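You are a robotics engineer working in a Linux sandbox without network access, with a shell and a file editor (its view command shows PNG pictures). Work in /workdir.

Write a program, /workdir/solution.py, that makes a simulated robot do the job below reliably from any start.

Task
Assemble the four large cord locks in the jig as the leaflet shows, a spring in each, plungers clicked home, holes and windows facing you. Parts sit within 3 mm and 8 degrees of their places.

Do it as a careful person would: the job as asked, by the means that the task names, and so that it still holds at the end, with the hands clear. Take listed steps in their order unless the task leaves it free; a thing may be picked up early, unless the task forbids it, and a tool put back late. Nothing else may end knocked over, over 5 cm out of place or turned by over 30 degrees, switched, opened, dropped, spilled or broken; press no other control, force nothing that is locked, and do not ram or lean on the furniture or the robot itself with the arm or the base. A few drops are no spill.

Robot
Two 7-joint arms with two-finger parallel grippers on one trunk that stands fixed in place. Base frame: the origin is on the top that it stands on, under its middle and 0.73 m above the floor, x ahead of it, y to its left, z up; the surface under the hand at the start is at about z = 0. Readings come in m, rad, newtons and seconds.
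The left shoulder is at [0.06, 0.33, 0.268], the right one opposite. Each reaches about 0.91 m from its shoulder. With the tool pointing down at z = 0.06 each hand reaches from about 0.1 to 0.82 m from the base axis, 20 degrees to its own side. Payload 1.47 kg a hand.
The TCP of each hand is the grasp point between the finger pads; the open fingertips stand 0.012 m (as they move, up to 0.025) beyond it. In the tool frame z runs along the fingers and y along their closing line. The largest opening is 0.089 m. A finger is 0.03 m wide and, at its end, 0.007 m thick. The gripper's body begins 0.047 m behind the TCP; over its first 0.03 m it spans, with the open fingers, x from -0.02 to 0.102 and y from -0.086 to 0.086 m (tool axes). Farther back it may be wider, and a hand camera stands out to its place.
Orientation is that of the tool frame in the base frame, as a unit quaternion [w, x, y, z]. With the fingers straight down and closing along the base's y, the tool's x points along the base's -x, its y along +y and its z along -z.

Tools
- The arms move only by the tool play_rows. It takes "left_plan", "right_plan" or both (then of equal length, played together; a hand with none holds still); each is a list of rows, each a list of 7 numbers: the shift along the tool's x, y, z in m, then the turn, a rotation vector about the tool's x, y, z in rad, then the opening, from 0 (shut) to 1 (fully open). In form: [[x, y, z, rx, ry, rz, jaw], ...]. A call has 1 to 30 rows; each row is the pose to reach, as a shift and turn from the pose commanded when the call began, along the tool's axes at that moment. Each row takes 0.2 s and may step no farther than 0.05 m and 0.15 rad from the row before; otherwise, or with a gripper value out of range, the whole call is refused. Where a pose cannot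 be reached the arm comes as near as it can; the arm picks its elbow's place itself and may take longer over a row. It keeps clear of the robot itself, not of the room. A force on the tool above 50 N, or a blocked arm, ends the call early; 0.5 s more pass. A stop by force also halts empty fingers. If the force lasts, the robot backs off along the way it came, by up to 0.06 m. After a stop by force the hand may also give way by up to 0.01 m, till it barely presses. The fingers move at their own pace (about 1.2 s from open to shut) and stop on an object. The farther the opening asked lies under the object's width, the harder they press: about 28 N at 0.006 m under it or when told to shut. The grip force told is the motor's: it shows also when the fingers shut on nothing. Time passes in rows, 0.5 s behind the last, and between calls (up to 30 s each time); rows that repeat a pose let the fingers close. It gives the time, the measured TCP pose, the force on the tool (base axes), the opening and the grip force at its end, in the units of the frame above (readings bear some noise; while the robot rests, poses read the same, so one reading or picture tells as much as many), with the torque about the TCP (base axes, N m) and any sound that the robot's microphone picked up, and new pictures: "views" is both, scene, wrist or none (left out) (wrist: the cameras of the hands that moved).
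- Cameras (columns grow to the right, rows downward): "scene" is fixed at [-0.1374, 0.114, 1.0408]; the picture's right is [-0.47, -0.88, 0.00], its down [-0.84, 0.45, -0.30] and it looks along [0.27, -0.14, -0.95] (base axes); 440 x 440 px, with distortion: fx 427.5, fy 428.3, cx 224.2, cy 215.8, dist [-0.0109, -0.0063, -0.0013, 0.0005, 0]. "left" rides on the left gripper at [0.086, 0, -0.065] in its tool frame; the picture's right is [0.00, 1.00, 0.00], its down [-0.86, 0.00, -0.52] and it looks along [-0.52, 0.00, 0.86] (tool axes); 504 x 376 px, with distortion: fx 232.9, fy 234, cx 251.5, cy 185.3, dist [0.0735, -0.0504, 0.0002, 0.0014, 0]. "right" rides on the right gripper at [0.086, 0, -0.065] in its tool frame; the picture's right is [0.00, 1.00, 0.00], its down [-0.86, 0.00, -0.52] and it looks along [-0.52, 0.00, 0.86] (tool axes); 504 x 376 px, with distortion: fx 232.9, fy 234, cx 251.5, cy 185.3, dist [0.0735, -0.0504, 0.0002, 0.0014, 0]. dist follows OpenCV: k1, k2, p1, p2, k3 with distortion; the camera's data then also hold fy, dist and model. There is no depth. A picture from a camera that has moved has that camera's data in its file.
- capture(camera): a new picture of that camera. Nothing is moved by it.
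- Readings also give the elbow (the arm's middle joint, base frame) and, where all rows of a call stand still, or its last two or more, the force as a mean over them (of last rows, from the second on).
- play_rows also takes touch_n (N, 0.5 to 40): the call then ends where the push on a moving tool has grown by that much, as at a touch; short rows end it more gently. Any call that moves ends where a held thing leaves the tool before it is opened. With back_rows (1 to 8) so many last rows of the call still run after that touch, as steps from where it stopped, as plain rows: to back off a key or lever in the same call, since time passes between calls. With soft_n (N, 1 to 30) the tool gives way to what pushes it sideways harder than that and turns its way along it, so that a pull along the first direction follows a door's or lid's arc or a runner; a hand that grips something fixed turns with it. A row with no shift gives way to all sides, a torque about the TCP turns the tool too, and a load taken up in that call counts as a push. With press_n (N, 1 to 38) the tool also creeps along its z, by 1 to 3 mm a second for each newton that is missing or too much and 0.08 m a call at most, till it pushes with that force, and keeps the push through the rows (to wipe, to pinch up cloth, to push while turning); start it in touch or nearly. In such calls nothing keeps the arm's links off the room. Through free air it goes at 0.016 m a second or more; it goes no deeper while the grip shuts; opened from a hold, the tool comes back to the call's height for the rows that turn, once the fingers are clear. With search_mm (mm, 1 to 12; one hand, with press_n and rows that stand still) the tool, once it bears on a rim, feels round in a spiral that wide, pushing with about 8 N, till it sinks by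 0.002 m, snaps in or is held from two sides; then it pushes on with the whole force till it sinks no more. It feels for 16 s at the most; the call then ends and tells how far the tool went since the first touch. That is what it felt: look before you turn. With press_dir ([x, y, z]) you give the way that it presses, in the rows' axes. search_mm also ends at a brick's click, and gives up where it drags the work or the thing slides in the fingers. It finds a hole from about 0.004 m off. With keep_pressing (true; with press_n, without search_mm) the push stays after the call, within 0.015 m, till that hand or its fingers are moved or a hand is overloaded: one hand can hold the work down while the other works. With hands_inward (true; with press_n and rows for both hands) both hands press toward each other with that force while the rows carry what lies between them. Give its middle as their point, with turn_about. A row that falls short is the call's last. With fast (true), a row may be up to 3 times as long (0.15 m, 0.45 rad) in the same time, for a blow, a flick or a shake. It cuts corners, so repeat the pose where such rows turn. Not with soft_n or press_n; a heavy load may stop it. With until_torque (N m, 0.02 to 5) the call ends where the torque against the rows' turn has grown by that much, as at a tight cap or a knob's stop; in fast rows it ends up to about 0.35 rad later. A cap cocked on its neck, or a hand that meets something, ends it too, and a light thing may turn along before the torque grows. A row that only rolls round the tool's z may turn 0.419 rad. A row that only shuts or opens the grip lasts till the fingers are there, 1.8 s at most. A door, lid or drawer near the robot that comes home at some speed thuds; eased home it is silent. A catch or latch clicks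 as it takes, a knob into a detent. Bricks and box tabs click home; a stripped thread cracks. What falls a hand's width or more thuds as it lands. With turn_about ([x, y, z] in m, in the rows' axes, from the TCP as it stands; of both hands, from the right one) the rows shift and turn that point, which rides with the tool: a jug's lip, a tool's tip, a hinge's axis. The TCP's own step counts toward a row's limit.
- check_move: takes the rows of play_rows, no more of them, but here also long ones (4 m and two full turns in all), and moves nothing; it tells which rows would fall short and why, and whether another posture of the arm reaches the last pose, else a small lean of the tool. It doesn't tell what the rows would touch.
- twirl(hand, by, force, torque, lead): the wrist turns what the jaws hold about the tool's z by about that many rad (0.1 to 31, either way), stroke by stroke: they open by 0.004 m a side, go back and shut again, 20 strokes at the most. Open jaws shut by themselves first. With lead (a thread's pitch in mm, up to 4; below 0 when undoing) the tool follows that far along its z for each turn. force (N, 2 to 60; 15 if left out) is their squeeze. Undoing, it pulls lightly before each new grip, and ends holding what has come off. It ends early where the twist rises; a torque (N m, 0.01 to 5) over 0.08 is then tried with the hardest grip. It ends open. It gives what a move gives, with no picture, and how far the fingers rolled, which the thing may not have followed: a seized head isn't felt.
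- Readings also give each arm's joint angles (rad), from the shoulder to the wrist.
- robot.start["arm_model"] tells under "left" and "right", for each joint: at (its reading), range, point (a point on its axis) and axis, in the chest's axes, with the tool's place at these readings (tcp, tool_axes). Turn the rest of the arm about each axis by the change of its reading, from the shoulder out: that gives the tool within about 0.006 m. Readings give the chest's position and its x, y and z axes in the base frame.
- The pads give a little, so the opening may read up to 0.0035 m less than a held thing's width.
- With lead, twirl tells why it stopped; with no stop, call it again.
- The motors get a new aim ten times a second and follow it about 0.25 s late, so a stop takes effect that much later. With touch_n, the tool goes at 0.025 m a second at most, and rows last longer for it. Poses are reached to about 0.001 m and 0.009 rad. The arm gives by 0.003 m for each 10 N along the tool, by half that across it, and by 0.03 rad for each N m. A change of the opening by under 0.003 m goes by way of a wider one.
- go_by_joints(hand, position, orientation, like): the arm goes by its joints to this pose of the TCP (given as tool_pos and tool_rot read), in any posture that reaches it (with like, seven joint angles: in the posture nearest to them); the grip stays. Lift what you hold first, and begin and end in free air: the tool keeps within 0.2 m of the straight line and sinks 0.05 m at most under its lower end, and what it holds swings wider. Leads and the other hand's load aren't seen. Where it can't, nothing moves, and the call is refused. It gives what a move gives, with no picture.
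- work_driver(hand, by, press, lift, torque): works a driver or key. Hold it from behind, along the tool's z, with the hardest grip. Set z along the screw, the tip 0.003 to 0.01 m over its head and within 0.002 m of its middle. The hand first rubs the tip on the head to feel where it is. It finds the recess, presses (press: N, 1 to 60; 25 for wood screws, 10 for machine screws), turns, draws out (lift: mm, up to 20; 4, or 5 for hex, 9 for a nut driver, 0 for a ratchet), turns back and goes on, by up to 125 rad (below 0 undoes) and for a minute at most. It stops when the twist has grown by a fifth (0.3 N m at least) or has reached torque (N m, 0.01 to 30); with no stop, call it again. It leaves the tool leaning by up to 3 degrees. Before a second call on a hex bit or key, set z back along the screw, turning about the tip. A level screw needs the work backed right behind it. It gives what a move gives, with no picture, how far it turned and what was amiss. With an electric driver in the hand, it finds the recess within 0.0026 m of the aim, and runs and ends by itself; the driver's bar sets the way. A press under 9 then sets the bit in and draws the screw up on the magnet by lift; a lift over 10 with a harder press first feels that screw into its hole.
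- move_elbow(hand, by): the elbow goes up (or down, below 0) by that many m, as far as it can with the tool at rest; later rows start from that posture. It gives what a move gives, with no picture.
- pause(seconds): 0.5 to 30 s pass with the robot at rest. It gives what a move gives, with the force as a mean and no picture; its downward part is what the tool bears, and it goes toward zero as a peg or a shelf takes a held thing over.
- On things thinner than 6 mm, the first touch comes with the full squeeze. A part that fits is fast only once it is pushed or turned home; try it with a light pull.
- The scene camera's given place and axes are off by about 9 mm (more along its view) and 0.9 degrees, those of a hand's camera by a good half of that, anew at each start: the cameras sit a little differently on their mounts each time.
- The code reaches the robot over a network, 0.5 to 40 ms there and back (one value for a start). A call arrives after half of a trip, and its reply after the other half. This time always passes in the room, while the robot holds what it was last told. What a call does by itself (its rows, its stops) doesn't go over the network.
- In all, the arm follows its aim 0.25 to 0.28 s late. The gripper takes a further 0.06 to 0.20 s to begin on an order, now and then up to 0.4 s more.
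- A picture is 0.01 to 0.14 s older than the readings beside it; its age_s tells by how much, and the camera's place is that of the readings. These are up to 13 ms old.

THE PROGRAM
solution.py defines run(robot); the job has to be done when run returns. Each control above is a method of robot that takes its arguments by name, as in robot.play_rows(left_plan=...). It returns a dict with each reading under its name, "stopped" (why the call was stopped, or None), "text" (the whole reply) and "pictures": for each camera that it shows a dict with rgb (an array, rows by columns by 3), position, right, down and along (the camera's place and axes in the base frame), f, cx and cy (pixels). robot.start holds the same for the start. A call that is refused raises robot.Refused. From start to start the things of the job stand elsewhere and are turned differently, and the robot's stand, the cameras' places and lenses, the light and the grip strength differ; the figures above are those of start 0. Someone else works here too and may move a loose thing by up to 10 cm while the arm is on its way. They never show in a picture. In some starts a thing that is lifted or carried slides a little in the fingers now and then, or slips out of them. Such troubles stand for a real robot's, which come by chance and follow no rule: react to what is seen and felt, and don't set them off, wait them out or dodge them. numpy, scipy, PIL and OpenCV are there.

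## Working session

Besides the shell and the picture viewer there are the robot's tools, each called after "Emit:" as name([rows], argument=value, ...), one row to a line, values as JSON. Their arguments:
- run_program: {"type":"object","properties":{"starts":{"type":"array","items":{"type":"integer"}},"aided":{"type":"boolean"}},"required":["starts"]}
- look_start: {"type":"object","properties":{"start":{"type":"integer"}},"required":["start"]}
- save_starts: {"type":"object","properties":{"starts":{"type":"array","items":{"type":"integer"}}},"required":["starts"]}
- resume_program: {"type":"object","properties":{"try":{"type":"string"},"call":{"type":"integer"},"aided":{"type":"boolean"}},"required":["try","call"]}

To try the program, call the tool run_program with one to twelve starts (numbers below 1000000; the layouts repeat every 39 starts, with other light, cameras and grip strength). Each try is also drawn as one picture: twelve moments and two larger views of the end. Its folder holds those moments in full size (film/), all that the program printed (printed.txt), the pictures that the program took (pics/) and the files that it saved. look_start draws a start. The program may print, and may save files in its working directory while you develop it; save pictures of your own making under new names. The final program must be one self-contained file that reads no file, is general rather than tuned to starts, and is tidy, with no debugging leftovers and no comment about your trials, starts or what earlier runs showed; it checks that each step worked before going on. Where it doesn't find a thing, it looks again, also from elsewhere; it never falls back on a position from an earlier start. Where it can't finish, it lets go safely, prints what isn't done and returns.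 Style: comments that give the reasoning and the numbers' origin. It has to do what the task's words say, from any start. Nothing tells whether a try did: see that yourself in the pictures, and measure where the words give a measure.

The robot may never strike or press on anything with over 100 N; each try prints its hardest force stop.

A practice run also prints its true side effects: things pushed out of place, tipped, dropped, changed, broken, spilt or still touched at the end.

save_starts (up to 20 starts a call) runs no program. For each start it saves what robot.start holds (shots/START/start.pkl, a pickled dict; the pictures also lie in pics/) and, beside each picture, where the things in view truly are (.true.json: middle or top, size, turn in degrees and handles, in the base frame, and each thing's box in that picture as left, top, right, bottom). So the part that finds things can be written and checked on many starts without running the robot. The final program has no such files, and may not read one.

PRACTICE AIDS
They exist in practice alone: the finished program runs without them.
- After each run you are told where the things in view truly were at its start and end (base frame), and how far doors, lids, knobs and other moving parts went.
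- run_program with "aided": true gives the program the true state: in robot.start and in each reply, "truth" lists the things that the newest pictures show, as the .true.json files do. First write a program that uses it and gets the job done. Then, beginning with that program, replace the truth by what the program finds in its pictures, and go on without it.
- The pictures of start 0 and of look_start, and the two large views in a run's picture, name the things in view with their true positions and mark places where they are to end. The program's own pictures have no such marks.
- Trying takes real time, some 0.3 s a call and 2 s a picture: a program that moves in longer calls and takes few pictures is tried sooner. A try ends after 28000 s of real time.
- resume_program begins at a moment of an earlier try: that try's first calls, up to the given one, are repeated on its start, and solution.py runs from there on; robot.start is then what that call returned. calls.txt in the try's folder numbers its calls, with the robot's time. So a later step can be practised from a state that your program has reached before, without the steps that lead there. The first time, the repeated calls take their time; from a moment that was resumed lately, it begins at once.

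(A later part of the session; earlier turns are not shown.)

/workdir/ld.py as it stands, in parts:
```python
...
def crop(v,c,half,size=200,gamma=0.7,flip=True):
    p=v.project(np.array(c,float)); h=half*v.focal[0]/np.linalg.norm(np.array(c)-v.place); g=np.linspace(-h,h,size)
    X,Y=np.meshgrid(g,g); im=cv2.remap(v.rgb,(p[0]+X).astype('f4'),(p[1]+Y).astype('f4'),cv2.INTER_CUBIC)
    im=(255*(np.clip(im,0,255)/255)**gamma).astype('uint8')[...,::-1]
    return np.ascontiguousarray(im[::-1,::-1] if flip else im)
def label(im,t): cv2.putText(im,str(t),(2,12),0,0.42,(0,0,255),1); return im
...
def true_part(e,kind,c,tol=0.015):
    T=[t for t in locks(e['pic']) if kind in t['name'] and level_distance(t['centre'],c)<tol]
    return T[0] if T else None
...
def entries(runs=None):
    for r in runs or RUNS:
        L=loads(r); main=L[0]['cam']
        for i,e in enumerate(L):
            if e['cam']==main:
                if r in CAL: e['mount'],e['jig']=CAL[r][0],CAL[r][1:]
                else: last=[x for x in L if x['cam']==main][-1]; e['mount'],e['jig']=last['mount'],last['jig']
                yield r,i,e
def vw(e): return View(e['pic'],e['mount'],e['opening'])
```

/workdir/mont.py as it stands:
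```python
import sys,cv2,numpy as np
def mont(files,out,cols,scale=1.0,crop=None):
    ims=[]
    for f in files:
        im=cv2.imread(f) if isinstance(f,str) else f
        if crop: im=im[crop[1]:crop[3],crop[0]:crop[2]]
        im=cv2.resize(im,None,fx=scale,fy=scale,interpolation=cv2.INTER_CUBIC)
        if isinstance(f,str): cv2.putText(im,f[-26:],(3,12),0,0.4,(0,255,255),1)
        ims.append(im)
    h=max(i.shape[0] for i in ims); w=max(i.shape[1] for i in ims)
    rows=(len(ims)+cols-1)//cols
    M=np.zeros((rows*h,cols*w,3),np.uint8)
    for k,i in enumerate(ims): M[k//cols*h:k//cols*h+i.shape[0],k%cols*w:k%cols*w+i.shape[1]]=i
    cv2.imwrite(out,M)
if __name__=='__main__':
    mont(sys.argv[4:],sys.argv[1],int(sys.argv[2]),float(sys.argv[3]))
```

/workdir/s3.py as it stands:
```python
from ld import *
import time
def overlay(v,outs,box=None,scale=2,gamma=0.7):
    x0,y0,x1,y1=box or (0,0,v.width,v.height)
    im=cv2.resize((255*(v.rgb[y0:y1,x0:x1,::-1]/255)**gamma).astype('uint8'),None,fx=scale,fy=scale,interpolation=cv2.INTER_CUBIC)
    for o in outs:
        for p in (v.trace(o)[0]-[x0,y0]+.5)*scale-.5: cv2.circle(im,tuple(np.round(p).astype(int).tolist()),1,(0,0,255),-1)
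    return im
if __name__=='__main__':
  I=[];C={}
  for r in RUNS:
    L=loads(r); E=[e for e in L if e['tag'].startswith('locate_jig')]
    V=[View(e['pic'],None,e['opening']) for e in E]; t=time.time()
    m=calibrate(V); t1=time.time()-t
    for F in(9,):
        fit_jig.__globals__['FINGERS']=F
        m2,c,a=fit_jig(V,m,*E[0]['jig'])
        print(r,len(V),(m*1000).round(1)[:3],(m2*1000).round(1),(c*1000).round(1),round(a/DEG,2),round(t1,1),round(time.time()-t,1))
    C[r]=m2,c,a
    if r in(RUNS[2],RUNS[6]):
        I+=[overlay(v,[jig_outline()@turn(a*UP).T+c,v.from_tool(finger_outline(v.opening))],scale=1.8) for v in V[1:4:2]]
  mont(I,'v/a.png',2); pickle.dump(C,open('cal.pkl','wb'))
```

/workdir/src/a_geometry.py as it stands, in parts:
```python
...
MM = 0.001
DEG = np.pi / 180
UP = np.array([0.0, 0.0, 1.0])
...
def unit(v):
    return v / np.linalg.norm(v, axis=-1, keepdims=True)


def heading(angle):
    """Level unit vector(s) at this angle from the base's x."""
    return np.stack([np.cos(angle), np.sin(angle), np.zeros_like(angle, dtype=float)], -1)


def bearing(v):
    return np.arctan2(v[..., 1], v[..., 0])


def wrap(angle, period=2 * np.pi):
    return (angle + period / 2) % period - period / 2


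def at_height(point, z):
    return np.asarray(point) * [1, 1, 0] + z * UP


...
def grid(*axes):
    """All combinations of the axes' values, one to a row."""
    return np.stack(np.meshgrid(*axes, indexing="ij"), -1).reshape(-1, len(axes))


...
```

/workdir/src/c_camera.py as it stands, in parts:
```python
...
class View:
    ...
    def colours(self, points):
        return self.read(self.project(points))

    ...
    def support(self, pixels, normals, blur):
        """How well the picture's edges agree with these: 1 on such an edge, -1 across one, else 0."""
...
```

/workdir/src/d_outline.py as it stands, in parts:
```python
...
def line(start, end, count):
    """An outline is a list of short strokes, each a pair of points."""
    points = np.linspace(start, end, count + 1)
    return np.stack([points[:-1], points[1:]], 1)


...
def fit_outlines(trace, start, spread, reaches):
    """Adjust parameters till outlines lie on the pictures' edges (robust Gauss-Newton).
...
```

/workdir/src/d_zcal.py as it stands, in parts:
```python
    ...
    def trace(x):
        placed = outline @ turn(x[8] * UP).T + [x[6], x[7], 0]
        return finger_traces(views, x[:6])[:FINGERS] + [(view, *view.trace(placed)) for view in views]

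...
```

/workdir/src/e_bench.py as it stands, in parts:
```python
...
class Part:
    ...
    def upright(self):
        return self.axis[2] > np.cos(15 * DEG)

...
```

View /workdir/v/a.png

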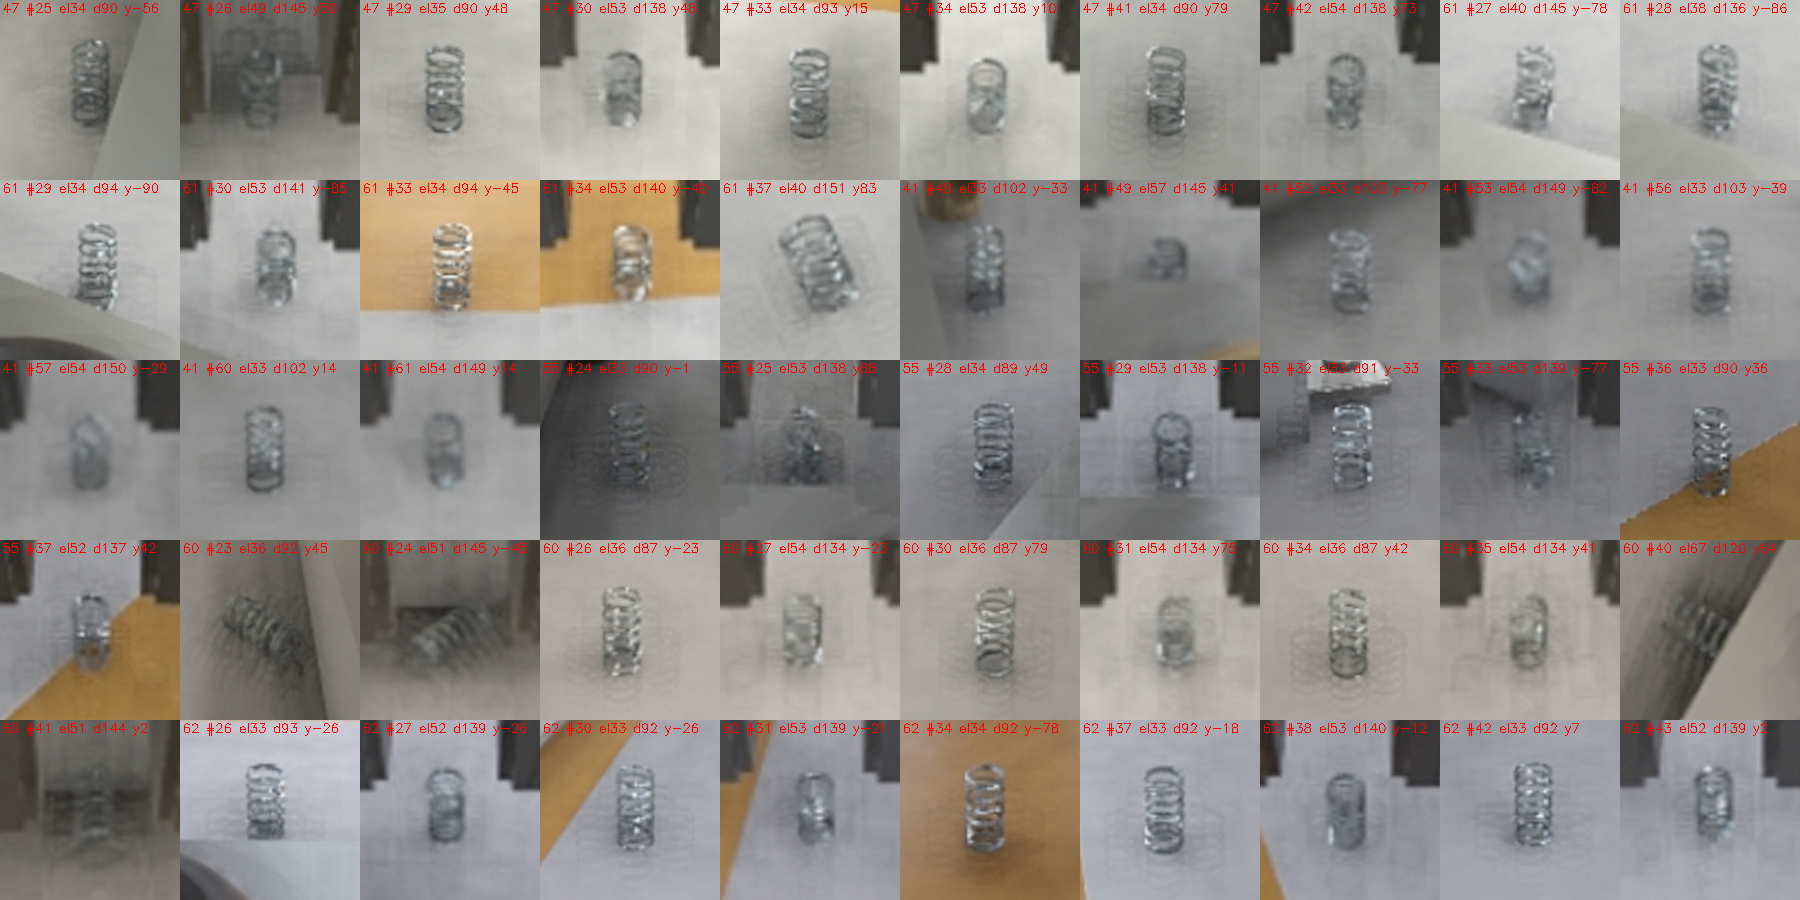

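```bash
cd /workdir
cat > s4.py <<'E'
from ld import *
from s3 import overlay
def arc(centre,u,v,r,n,a=0,b=2*np.pi):
    t=np.linspace(a,b,n+1)[:,None]; p=centre+r*(np.cos(t)*u+np.sin(t)*v); return np.stack([p[:-1],p[1:]],1)
def pl(c,cam,g):
    r,zc,rb,z0=g*MM; to=unit(cam-c); side=unit(np.cross(UP,to)); near=np.cross(side,UP)
    return np.concatenate([arc(c+zc*UP,side,near,r,16,np.pi,2*np.pi),line(c+rb*side+2*MM*UP,c+rb*side+15*MM*UP,10),line(c-rb*side+2*MM*UP,c-rb*side+15*MM*UP,10),arc(c+z0*UP,side,near,rb,12,0,np.pi)])
def sh(c,cam,g):
    R,zc,rr,zr=g*MM; c0=c+zc*UP; d=np.linalg.norm(cam-c0); to=(cam-c0)/d; side=unit(np.cross(UP,to))
    l=arc(c0+to*R*R/d,side,np.cross(to,side),R*np.sqrt(1-R*R/d/d),48)
    k=np.abs(arc(to*.014**2/d,side,np.cross(to,side),.0138,48).mean(1)[:,2])<0.0098
    return np.concatenate([l[k],arc(c+zr*UP,side,np.cross(side,UP),rr,20)])
for kind,f,g0,sp in(('plunger',pl,np.array([7,18,6.9,0.]),[1,1,1,.001]),('shell',sh,np.array([14,11,7.4,21.]),[1,1,1,1])):
    D=[]
    for r,i,e in entries():
        if ('inspect' in e['tag'] or 'pick' in e['tag']) and e['part'] and e['part'][0]==kind:
            v=vw(e); t=true_part(e,kind,e['part'][2])
            if t is None or t['tilt']>3: continue
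            c=at_height(t['centre'],0); S=grid(np.arange(-4,4.1,.5),np.arange(-4,4.1,.5),[0])*MM
            sc=v.support(*v.trace(f(c,v.place,g0)+S[:,None,None]),1.4).mean(1); c=c+S[sc.argmax()]
            if sc.max()>0.45: D.append([v,c,t,r,i,e['tag'],sc.max()])
    g=g0
    for it in range(3):
        for d in D: d[1]=np.r_[fit_outlines(lambda x:[(d[0],*d[0].trace(f(np.r_[x,0],d[0].place,g)))],d[1][:2],[.002,.002],(2,1.5)),0]
        g=fit_outlines(lambda x:[(d[0],*d[0].trace(f(d[1],d[0].place,x))) for d in D],g,sp,(2,1.5)); print(kind,len(D),g)
    # unwrap
    U=[];I=[]
    for v,c,t,r,i,tag,sc in D:
        a=(t['yaw']+90)*DEG; a=bearing(v.place-c)+wrap(a-bearing(v.place-c),np.pi)
        if 'inspect' in tag and abs(a-bearing(v.place-c))<25*DEG:
            G=grid(np.arange(23,-1,-.1),np.arange(-10,10,.1))*MM
            dep=np.full(len(G),5.8*MM) if kind=='plunger' else np.sqrt(np.maximum((g[0]*MM)**2-G[:,1]**2-(G[:,0]-g[1]*MM)**2,0))
            P=c+G[:,:1]*UP+G[:,1:]*heading(a+np.pi/2)+dep[:,None]*heading(a)
            im=(255*(v.colours(P).reshape(240,200,3)[...,::-1]/255)**.6).astype('uint8').copy()
            im[10::20,::20]=(0,0,255); im[11::20,::20]=(0,0,255); im[30::100,100]=(0,255,0); U.append(label(im,f'{r[-2:]} {i} {(a-bearing(v.place-c))/DEG:.0f}'))
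    mont(U[:18],f'v/{kind}.png',9)
    print(np.round([d[6] for d in D],2))
import cv2
mont([cv2.imread('v/plunger.png'),cv2.imread('v/shell.png')],'v/a.png',1)
E
python s4.py
```

```text
plunger 55 [ 6.8663 17.9989  6.8115  0.    ]
plunger 55 [ 6.7487 18.0568  6.7919  0.    ]
plunger 55 [ 6.6623 18.1077  6.7854  0.    ]
[0.78 0.73 0.71 0.73 0.87 0.66 0.67 0.7  0.71 0.83 0.84 0.7  0.87 0.76 0.63 0.72 0.75 0.76 0.83 0.83 0.67 0.68 0.45 0.53 0.7  0.77 0.7  0.76 0.8  0.69 0.82 0.76 0.74 0.86 0.63 0.62 0.56 0.75 0.83
 0.82 0.74 0.85 0.79 0.77 0.7  0.85 0.81 0.79 0.85 0.75 0.77 0.8  0.75 0.67 0.79]
shell 79 [13.9214 10.9877  7.2608 20.6989]
shell 79 [13.8925 10.9961  7.2407 20.6813]
shell 79 [13.8799 11.0178  7.2278 20.6921]
[0.81 0.78 0.68 0.73 0.79 0.78 0.74 0.77 0.78 0.71 0.8  0.65 0.5  0.79 0.85 0.8  0.82 0.67 0.63 0.79 0.64 0.64 0.57 0.6  0.68 0.84 0.81 0.75 0.82 0.79 0.79 0.8  0.77 0.68 0.6  0.76 0.8  0.76 0.79
 0.77 0.76 0.57 0.65 0.71 0.68 0.7  0.71 0.79 0.73 0.76 0.7  0.75 0.71 0.61 0.69 0.8  0.61 0.73 0.76 0.63 0.69 0.65 0.67 0.71 0.77 0.74 0.79 0.71 0.8  0.71 0.7  0.72 0.74 0.75 0.75 0.68 0.75 0.7
 0.69]
```

View /workdir/v/a.png

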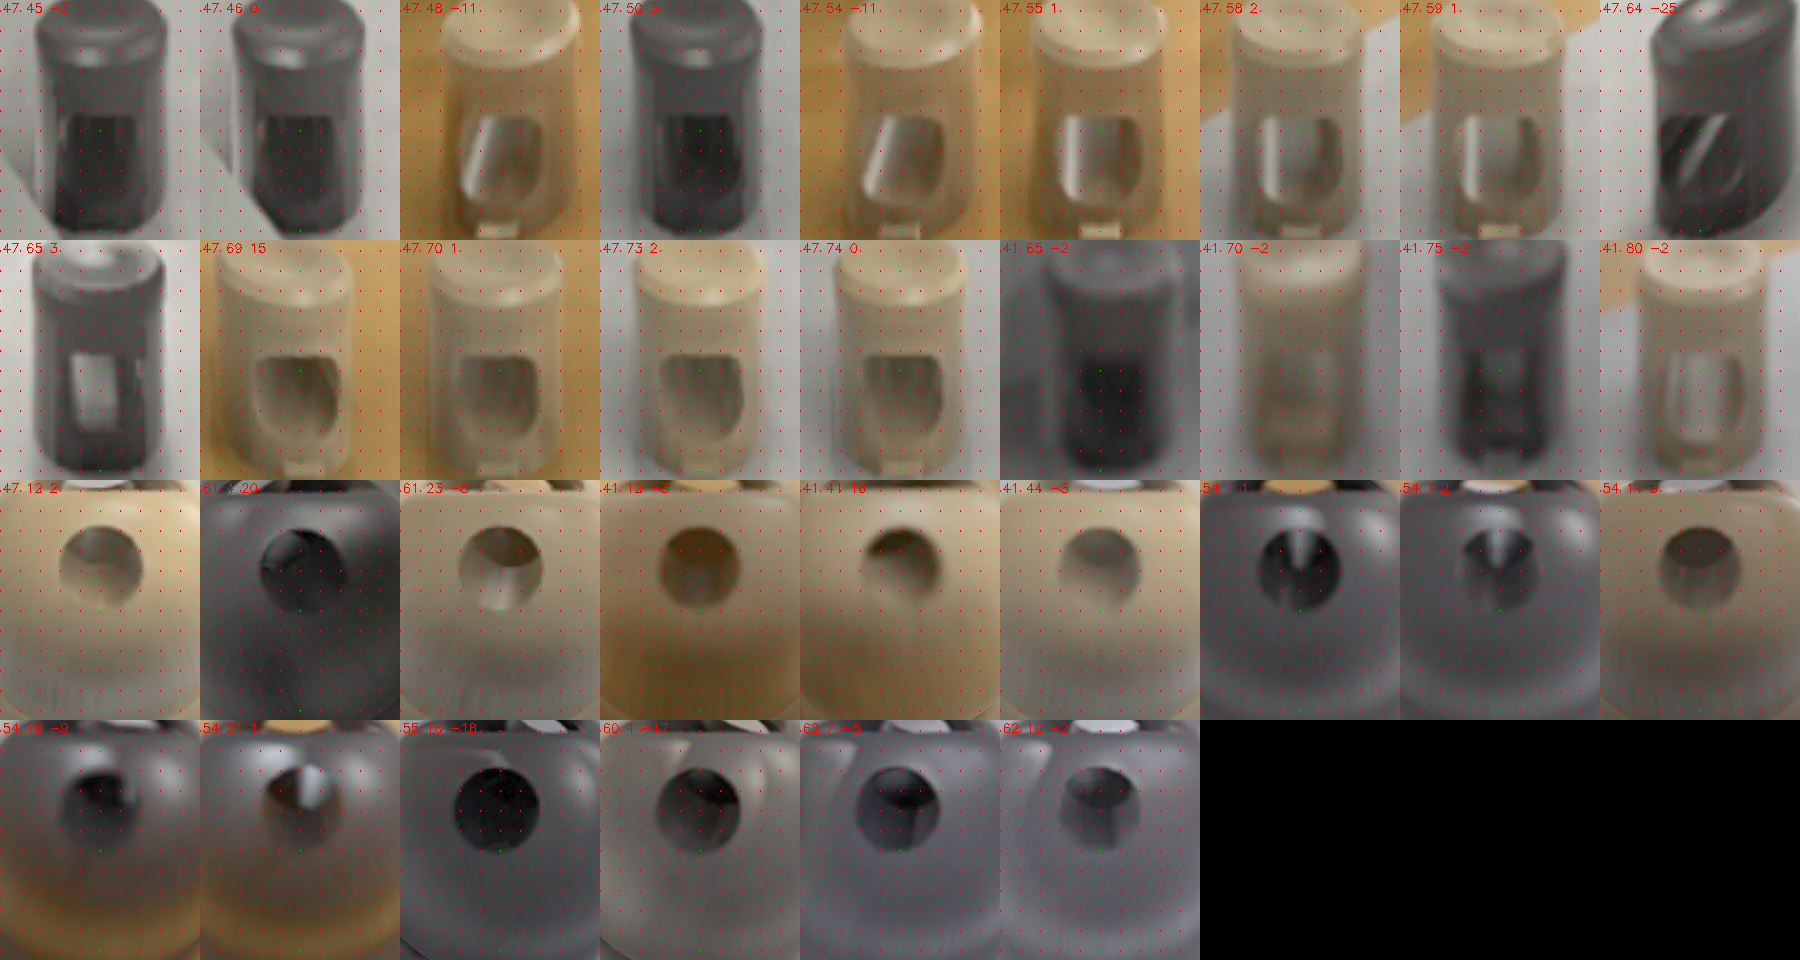

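```bash
cd /workdir && wc -l src/*.py dev/*.py && cat src/a_geometry.py src/b_shapes.py src/c_camera.py src/d_outline.py
```

```text
   84 src/a_geometry.py
   71 src/b_shapes.py
  104 src/c_camera.py
   44 src/d_outline.py
   65 src/d_vision.py
   61 src/d_zcal.py
  131 src/e_bench.py
  153 src/f_arm.py
  388 src/g_job.py
   62 dev/log.py
    1 dev/opt.py
   42 dev/stub.py
   32 dev/x_rock.py
   23 dev/x_rock2.py
 1261 total
import itertools
from dataclasses import dataclass, field

import cv2
import numpy as np
from scipy import ndimage
from scipy.spatial.transform import Rotation

MM = 0.001
DEG = np.pi / 180
UP = np.array([0.0, 0.0, 1.0])


# ---------------------------------------------------------------- geometry

def turn(rotation_vector):
    return Rotation.from_rotvec(rotation_vector).as_matrix()


def turn_vector(matrix):
    return Rotation.from_matrix(matrix).as_rotvec()


def unit(v):
    return v / np.linalg.norm(v, axis=-1, keepdims=True)


def heading(angle):
    """Level unit vector(s) at this angle from the base's x."""
    return np.stack([np.cos(angle), np.sin(angle), np.zeros_like(angle, dtype=float)], -1)


def bearing(v):
    return np.arctan2(v[..., 1], v[..., 0])


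def wrap(angle, period=2 * np.pi):
    return (angle + period / 2) % period - period / 2


def at_height(point, z):
    return np.asarray(point) * [1, 1, 0] + z * UP


def level_distance(a, b):
    return np.linalg.norm(np.asarray(a)[..., :2] - np.asarray(b)[..., :2], axis=-1)


def grid(*axes):
    """All combinations of the axes' values, one to a row."""
    return np.stack(np.meshgrid(*axes, indexing="ij"), -1).reshape(-1, len(axes))


# A pose of the hand is [x, y, z, yaw, pitch]: the fingers point down and the camera looks along
# `yaw`; `pitch` swings the fingertips that way, so that the hand leans towards its camera.

def tool_axes(pose):
    yaw, pitch = pose[..., 3], pose[..., 4, None]
    ahead, cos, sin = heading(yaw), np.cos(pitch), np.sin(pitch)
    return np.stack([-cos * ahead - sin * UP, heading(yaw + np.pi / 2), sin * ahead - cos * UP], -1)


def pose_of(place, axes):
    yaw = bearing(axes[:, 1]) - np.pi / 2
    return np.r_[place, yaw, np.arctan2(axes[:, 2] @ heading(yaw), -axes[2, 2])]


def shifted(pose, shift):
    return pose + np.concatenate([shift, np.zeros(shift.shape[:-1] + (2,))], -1)


def poses_holding(point, local, yaw, pitch):
    """The poses with these yaws and pitches that have the tool-frame point `local` at `point`."""
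    yaw, pitch = np.broadcast_arrays(yaw, pitch)
    poses = np.stack([0 * yaw, 0 * yaw, 0 * yaw, yaw, pitch], -1)
    return shifted(poses, point - (tool_axes(poses) @ local[..., None])[..., 0])


def crosses_boxes(origin, points, boxes):
    """Does the line from `origin` to each point pass through one of the (low, high) boxes?"""
    way = (points - origin)[..., None, :] + 1e-12
    first, second = (boxes[:, 0] - origin[..., None, :]) / way, (boxes[:, 1] - origin[..., None, :]) / way
    enters, leaves = np.minimum(first, second).max(-1), np.maximum(first, second).min(-1)
    return ((enters < leaves) & (enters < 1) & (leaves > 0)).any(-1)


# ---------------------------------------------------------------- sizes

@dataclass(frozen=True)
class Kind:
    name: str
    radius: float
    height: float
    grip_height: float  # of the spot that is gripped, above the foot
    grip_depth: float   # how far that spot lies inside the fingertips
    squeeze_to: float   # the opening asked: 4 mm under the width presses with about 15 N


# Sizes were measured in pictures of the parts. Springs and plungers are held by their top ends,
# because the fingers cannot follow them into the shell.
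SHELL = Kind("shell", 14 * MM, 22 * MM, 11 * MM, 5 * MM, 23 * MM)
SPRING = Kind("spring", 3.5 * MM, 14 * MM, 11 * MM, 3.5 * MM, 5 * MM)
PLUNGER = Kind("plunger", 7 * MM, 19 * MM, 15.5 * MM, 4 * MM, 10 * MM)

# The jig's frame: x from its labelled front to its back, y to the left, z up from the bench.
JIG_SIZE = np.array([56, 216, 24]) * MM
NEST_PITCH = 50 * MM
NEST_RADIUS = 15 * MM
LOCK_COLOURS = ("black", "beige", "black", "beige")  # left to right, as leaflet and labels say
FOOT_IN_JIG = {SHELL: 15 * MM, SPRING: 17 * MM, PLUNGER: 27 * MM}  # heights in a finished lock
SHELL_TOP = FOOT_IN_JIG[SHELL] + SHELL.height

# The yellow spring block lies behind the jig and parallel to it.
BLOCK_SIZE = np.array([30, 136, 12]) * MM
BLOCK_BEHIND_JIG = 95 * MM

# The robot: each arm stands under its shoulder, the camera pole at the origin.
ARM_BASES = {"left": np.array([0.06, 0.33, 0.0]), "right": np.array([0.06, -0.33, 0.0])}
ARM_FOOT_RADIUS = 0.063
POLE_FOOT_RADIUS = 0.05
MAX_OPENING = 0.0888
FINGER_BOXES = 6  # the first so many of hand_boxes()


def fingertip(opening):
    """How far the fingertips stand beyond the TCP: they swing on 55 mm links, 12 to 25 mm out."""
    return 0.012 + 0.055 * (np.sqrt(1 - (opening / 0.11 - 0.1625) ** 2) - 0.7643)


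def hand_boxes(opening):
    """The hand as (low, high) boxes in the tool frame, from the robot's description and pictures."""
    face, tip, linkage = opening / 2, fingertip(opening), 0.055 + 0.35 * opening
    finger = np.array([[[-0.016, face, tip - 0.014], [0.016, face + 0.0075, tip]],
                       [[-0.016, face, tip - 0.040], [0.016, face + 0.014, tip - 0.013]],
                       [[-0.017, face, -0.050], [0.017, face + 0.025, tip - 0.038]]])
    other_finger = np.sort(finger * [1, -1, 1], axis=1)
    body = np.array([[[-0.012, -linkage, -0.090], [0.012, linkage, -0.047]],
                     [[-0.035, -0.055, -0.155], [0.035, 0.055, -0.055]],
                     [[-0.045, -0.045, -0.300], [0.045, 0.045, -0.155]],   # wrist
                     [[-0.056, -0.020, -0.125], [0.075, 0.020, -0.078]],   # plug and camera bracket
                     [[0.075, -0.016, -0.097], [0.110, 0.016, -0.061]]])   # camera
    return np.concatenate([finger, other_finger, body])


def hand_corners(poses, opening):
    boxes = hand_boxes(opening)
    corners = np.concatenate([grid(*box.T) for box in boxes])
    return poses[..., None, :3] + corners @ np.swapaxes(tool_axes(poses), -1, -2)


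def raised(poses, opening, height):
    """These poses drawn back along the tool until nothing of the hand is lower than `height`."""
    lacking = np.maximum(height - hand_corners(poses, opening)[..., 2].min(-1), 0)
    along = tool_axes(poses)[..., 2]
    return shifted(poses, along * (lacking / along[..., 2])[..., None])


# ---------------------------------------------------------------- pictures

# The hand camera's nominal mount in the tool frame (robot description).
MOUNT_PLACE = np.array([0.086, 0.0, -0.065])
MOUNT_AXES = turn([0, -np.arctan2(0.5167, 0.8562), 0]) @ turn([0, 0, np.pi / 2])


def edge_field(image, blur, floor):
    """Edges as vectors. The angle is twice the normal's, so that dark-to-light and light-to-dark are
    alike; the length peaks near 1 on any edge whose slope a pixel is well above `floor`."""
    smooth = cv2.GaussianBlur(image, (0, 0), blur).reshape(*image.shape[:2], -1)
    down, right = np.gradient(smooth, axis=(0, 1))
    field = np.stack([(right ** 2 - down ** 2).mean(-1), (2 * right * down).mean(-1)], -1)
    slope = np.sqrt(np.hypot(field[..., 0], field[..., 1])) + 1e-9
    crest = cv2.dilate(slope, np.ones((2 * int(blur + 1) + 1,) * 2))
    return field / (slope * np.hypot(crest, floor))[..., None]


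class View:
    """A picture together with its camera's pose.

    `mount` is the camera's mounting error: a shift and a rotation vector in its own axes.
    """

    def __init__(self, picture, mount=None, opening=0.0):
        self.rgb = np.asarray(picture["rgb"], np.float32)
        self.logs = np.log(self.rgb + 10)  # contrast in shade counts like contrast in light; 10 tames the grain
        self.height, self.width = self.rgb.shape[:2]
        self.focal = np.array([picture["f"], picture.get("fy", picture["f"])])
        self.centre = np.array([picture["cx"], picture["cy"]])
        self.distortion = np.array(picture.get("dist", np.zeros(5)), float)
        self.told_place = np.array(picture["position"], float)
        self.told_axes = Rotation.from_matrix(
            np.column_stack([picture["right"], picture["down"], picture["along"]])).as_matrix()
        # For a hand camera: the tool's pose at the picture, and the fingers' opening.
        self.tool_axes = self.told_axes @ MOUNT_AXES.T
        self.tool_place = self.told_place - self.tool_axes @ MOUNT_PLACE
        self.opening = opening
        self.fields = {}
        self.set_mount(np.zeros(6) if mount is None else mount)

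    def set_mount(self, mount):
        self.place = self.told_place + self.told_axes @ mount[:3]
        self.axes = self.told_axes @ turn(mount[3:6])

    def from_tool(self, points):
        return self.tool_place + points @ self.tool_axes.T

    def to_tool(self, points):
        return (points - self.tool_place) @ self.tool_axes

    def project(self, points):
        """Pixels of points in the base frame; what is far out of view lands far outside."""
        local = (points - self.place) @ self.axes
        xy = local[..., :2] / np.maximum(local[..., 2:], 1e-4)
        x, y = xy[..., 0], xy[..., 1]
        r2 = np.minimum(x * x + y * y, 2.0)  # the lens polynomial folds back beyond the corners
        k1, k2, p1, p2, k3 = self.distortion
        gain = 1 + r2 * (k1 + r2 * (k2 + r2 * k3))
        bent = np.stack([x * gain + 2 * p1 * x * y + p2 * (r2 + 2 * x * x),
                         y * gain + 2 * p2 * x * y + p1 * (r2 + 2 * y * y)], -1)
        return np.clip(bent * self.focal + self.centre, -1e4, 1e4)

    def in_frame(self, pixels, margin=1):
        return ((pixels >= margin) & (pixels <= [self.width - 1 - margin, self.height - 1 - margin])).all(-1)

    def read(self, pixels, image=None):
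        """Interpolated values of the picture (or of an image made from it) at these pixels."""
        image = self.rgb if image is None else image
        flat = pixels.reshape(-1, 2).astype(np.float32)
        padded = np.resize(flat, (-(-len(flat) // 1024), 1024, 2))  # remap limits a side's length
        values = cv2.remap(image, padded, None, cv2.INTER_LINEAR, borderMode=cv2.BORDER_REPLICATE)
        return values.reshape(-1, *image.shape[2:])[:len(flat)].reshape(pixels.shape[:-1] + image.shape[2:])

    def colours(self, points):
        return self.read(self.project(points))

    def trace(self, outline):
        """Pixels and unit normals of an outline, given as pairs of close points (..., 2, 3)."""
        pixels = self.project(outline)
        along = pixels[..., 1, :] - pixels[..., 0, :] + 1e-9
        return pixels.mean(-2), unit(along[..., ::-1] * [1, -1])

    def support(self, pixels, normals, blur):
        """How well the picture's edges agree with these: 1 on such an edge, -1 across one, else 0."""
        if blur not in self.fields:  # at double size, or interpolation would favour whole pixels
            large = cv2.resize(self.logs, None, fx=2, fy=2, interpolation=cv2.INTER_CUBIC)
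            self.fields[blur] = edge_field(large, 2 * blur, 0.008 / blur)
        field, (x, y) = self.read(2 * pixels + 0.5, self.fields[blur]), np.moveaxis(normals, -1, 0)
        return (field[..., 0] * (x * x - y * y) + field[..., 1] * 2 * x * y) * self.in_frame(pixels, 2)


def would_see(poses, opening, point):
    """From which of these poses is the point well inside the hand camera's picture, past the fingers?"""
    local = ((point - poses[:, :3])[:, None] @ tool_axes(poses))[:, 0]
    ray = (local - MOUNT_PLACE) @ MOUNT_AXES
    framed = (np.abs(ray[:, :2]) < ray[:, 2:] * [0.9, 0.65]).all(1)  # the edges are at 1.08 and 0.8
    return framed & ~crosses_boxes(MOUNT_PLACE, local, hand_boxes(opening)[:FINGER_BOXES])


def camera_places(poses):
    return poses[:, :3] + tool_axes(poses) @ MOUNT_PLACE


# ---------------------------------------------------------------- fitting outlines

def line(start, end, count):
    """An outline is a list of short strokes, each a pair of points."""
    points = np.linspace(start, end, count + 1)
    return np.stack([points[:-1], points[1:]], 1)


def polygon(corners, count):
    return np.concatenate([line(a, b, count) for a, b in zip(corners, np.roll(corners, -1, axis=0))])


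def circle(centre, radius, count):
    return polygon(centre + radius / np.cos(np.pi / count) * heading(np.arange(count) * 2 * np.pi / count), 1)


def fit_outlines(trace, start, spread, reaches):
    """Adjust parameters till outlines lie on the pictures' edges (robust Gauss-Newton).

    trace(parameters) gives a list of (view, pixels, normals); `spread` is how far each parameter
    may be expected to be from `start`; each round seeks the edges within one of the `reaches` (px).
    """
    x, spread = np.array(start, float), np.array(spread, float)
    for reach in reaches:
        traces, steps = trace(x), np.arange(-reach, reach + 0.1, 0.25)
        profiles = np.concatenate([view.support(pixels[:, None] + steps[:, None] * normals[:, None], normals[:, None], 0.7)
                                   for view, pixels, normals in traces])
        best = np.argmax(profiles * np.exp(-0.5 * (steps / reach) ** 2), axis=1)
        crest = np.maximum(profiles - 0.6 * profiles[np.arange(len(best)), best, None], 0)
        crest *= np.abs(steps - steps[best, None]) < 1.3
        gaps = crest @ steps / (crest.sum(1) + 1e-9)
        strength = np.maximum(profiles[np.arange(len(best)), best], 0) ** 2
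        pixels, normals = (np.concatenate([one[i] for one in traces]) for i in (1, 2))
        slopes = np.column_stack([((np.concatenate([one[1] for one in trace(x + 0.01 * change)]) - pixels) * normals).sum(1) / 0.01
                                  for change in np.diag(spread)])
        step = np.zeros(len(x))
        for _ in range(4):
            weights = strength / (1 + ((gaps - slopes @ step) / (0.35 * reach)) ** 2)
            step = np.linalg.solve(slopes.T * weights @ slopes + np.eye(len(x)),
                                   slopes.T * weights @ gaps - (x - start) / spread)
        x = x + step * spread
    return x
```

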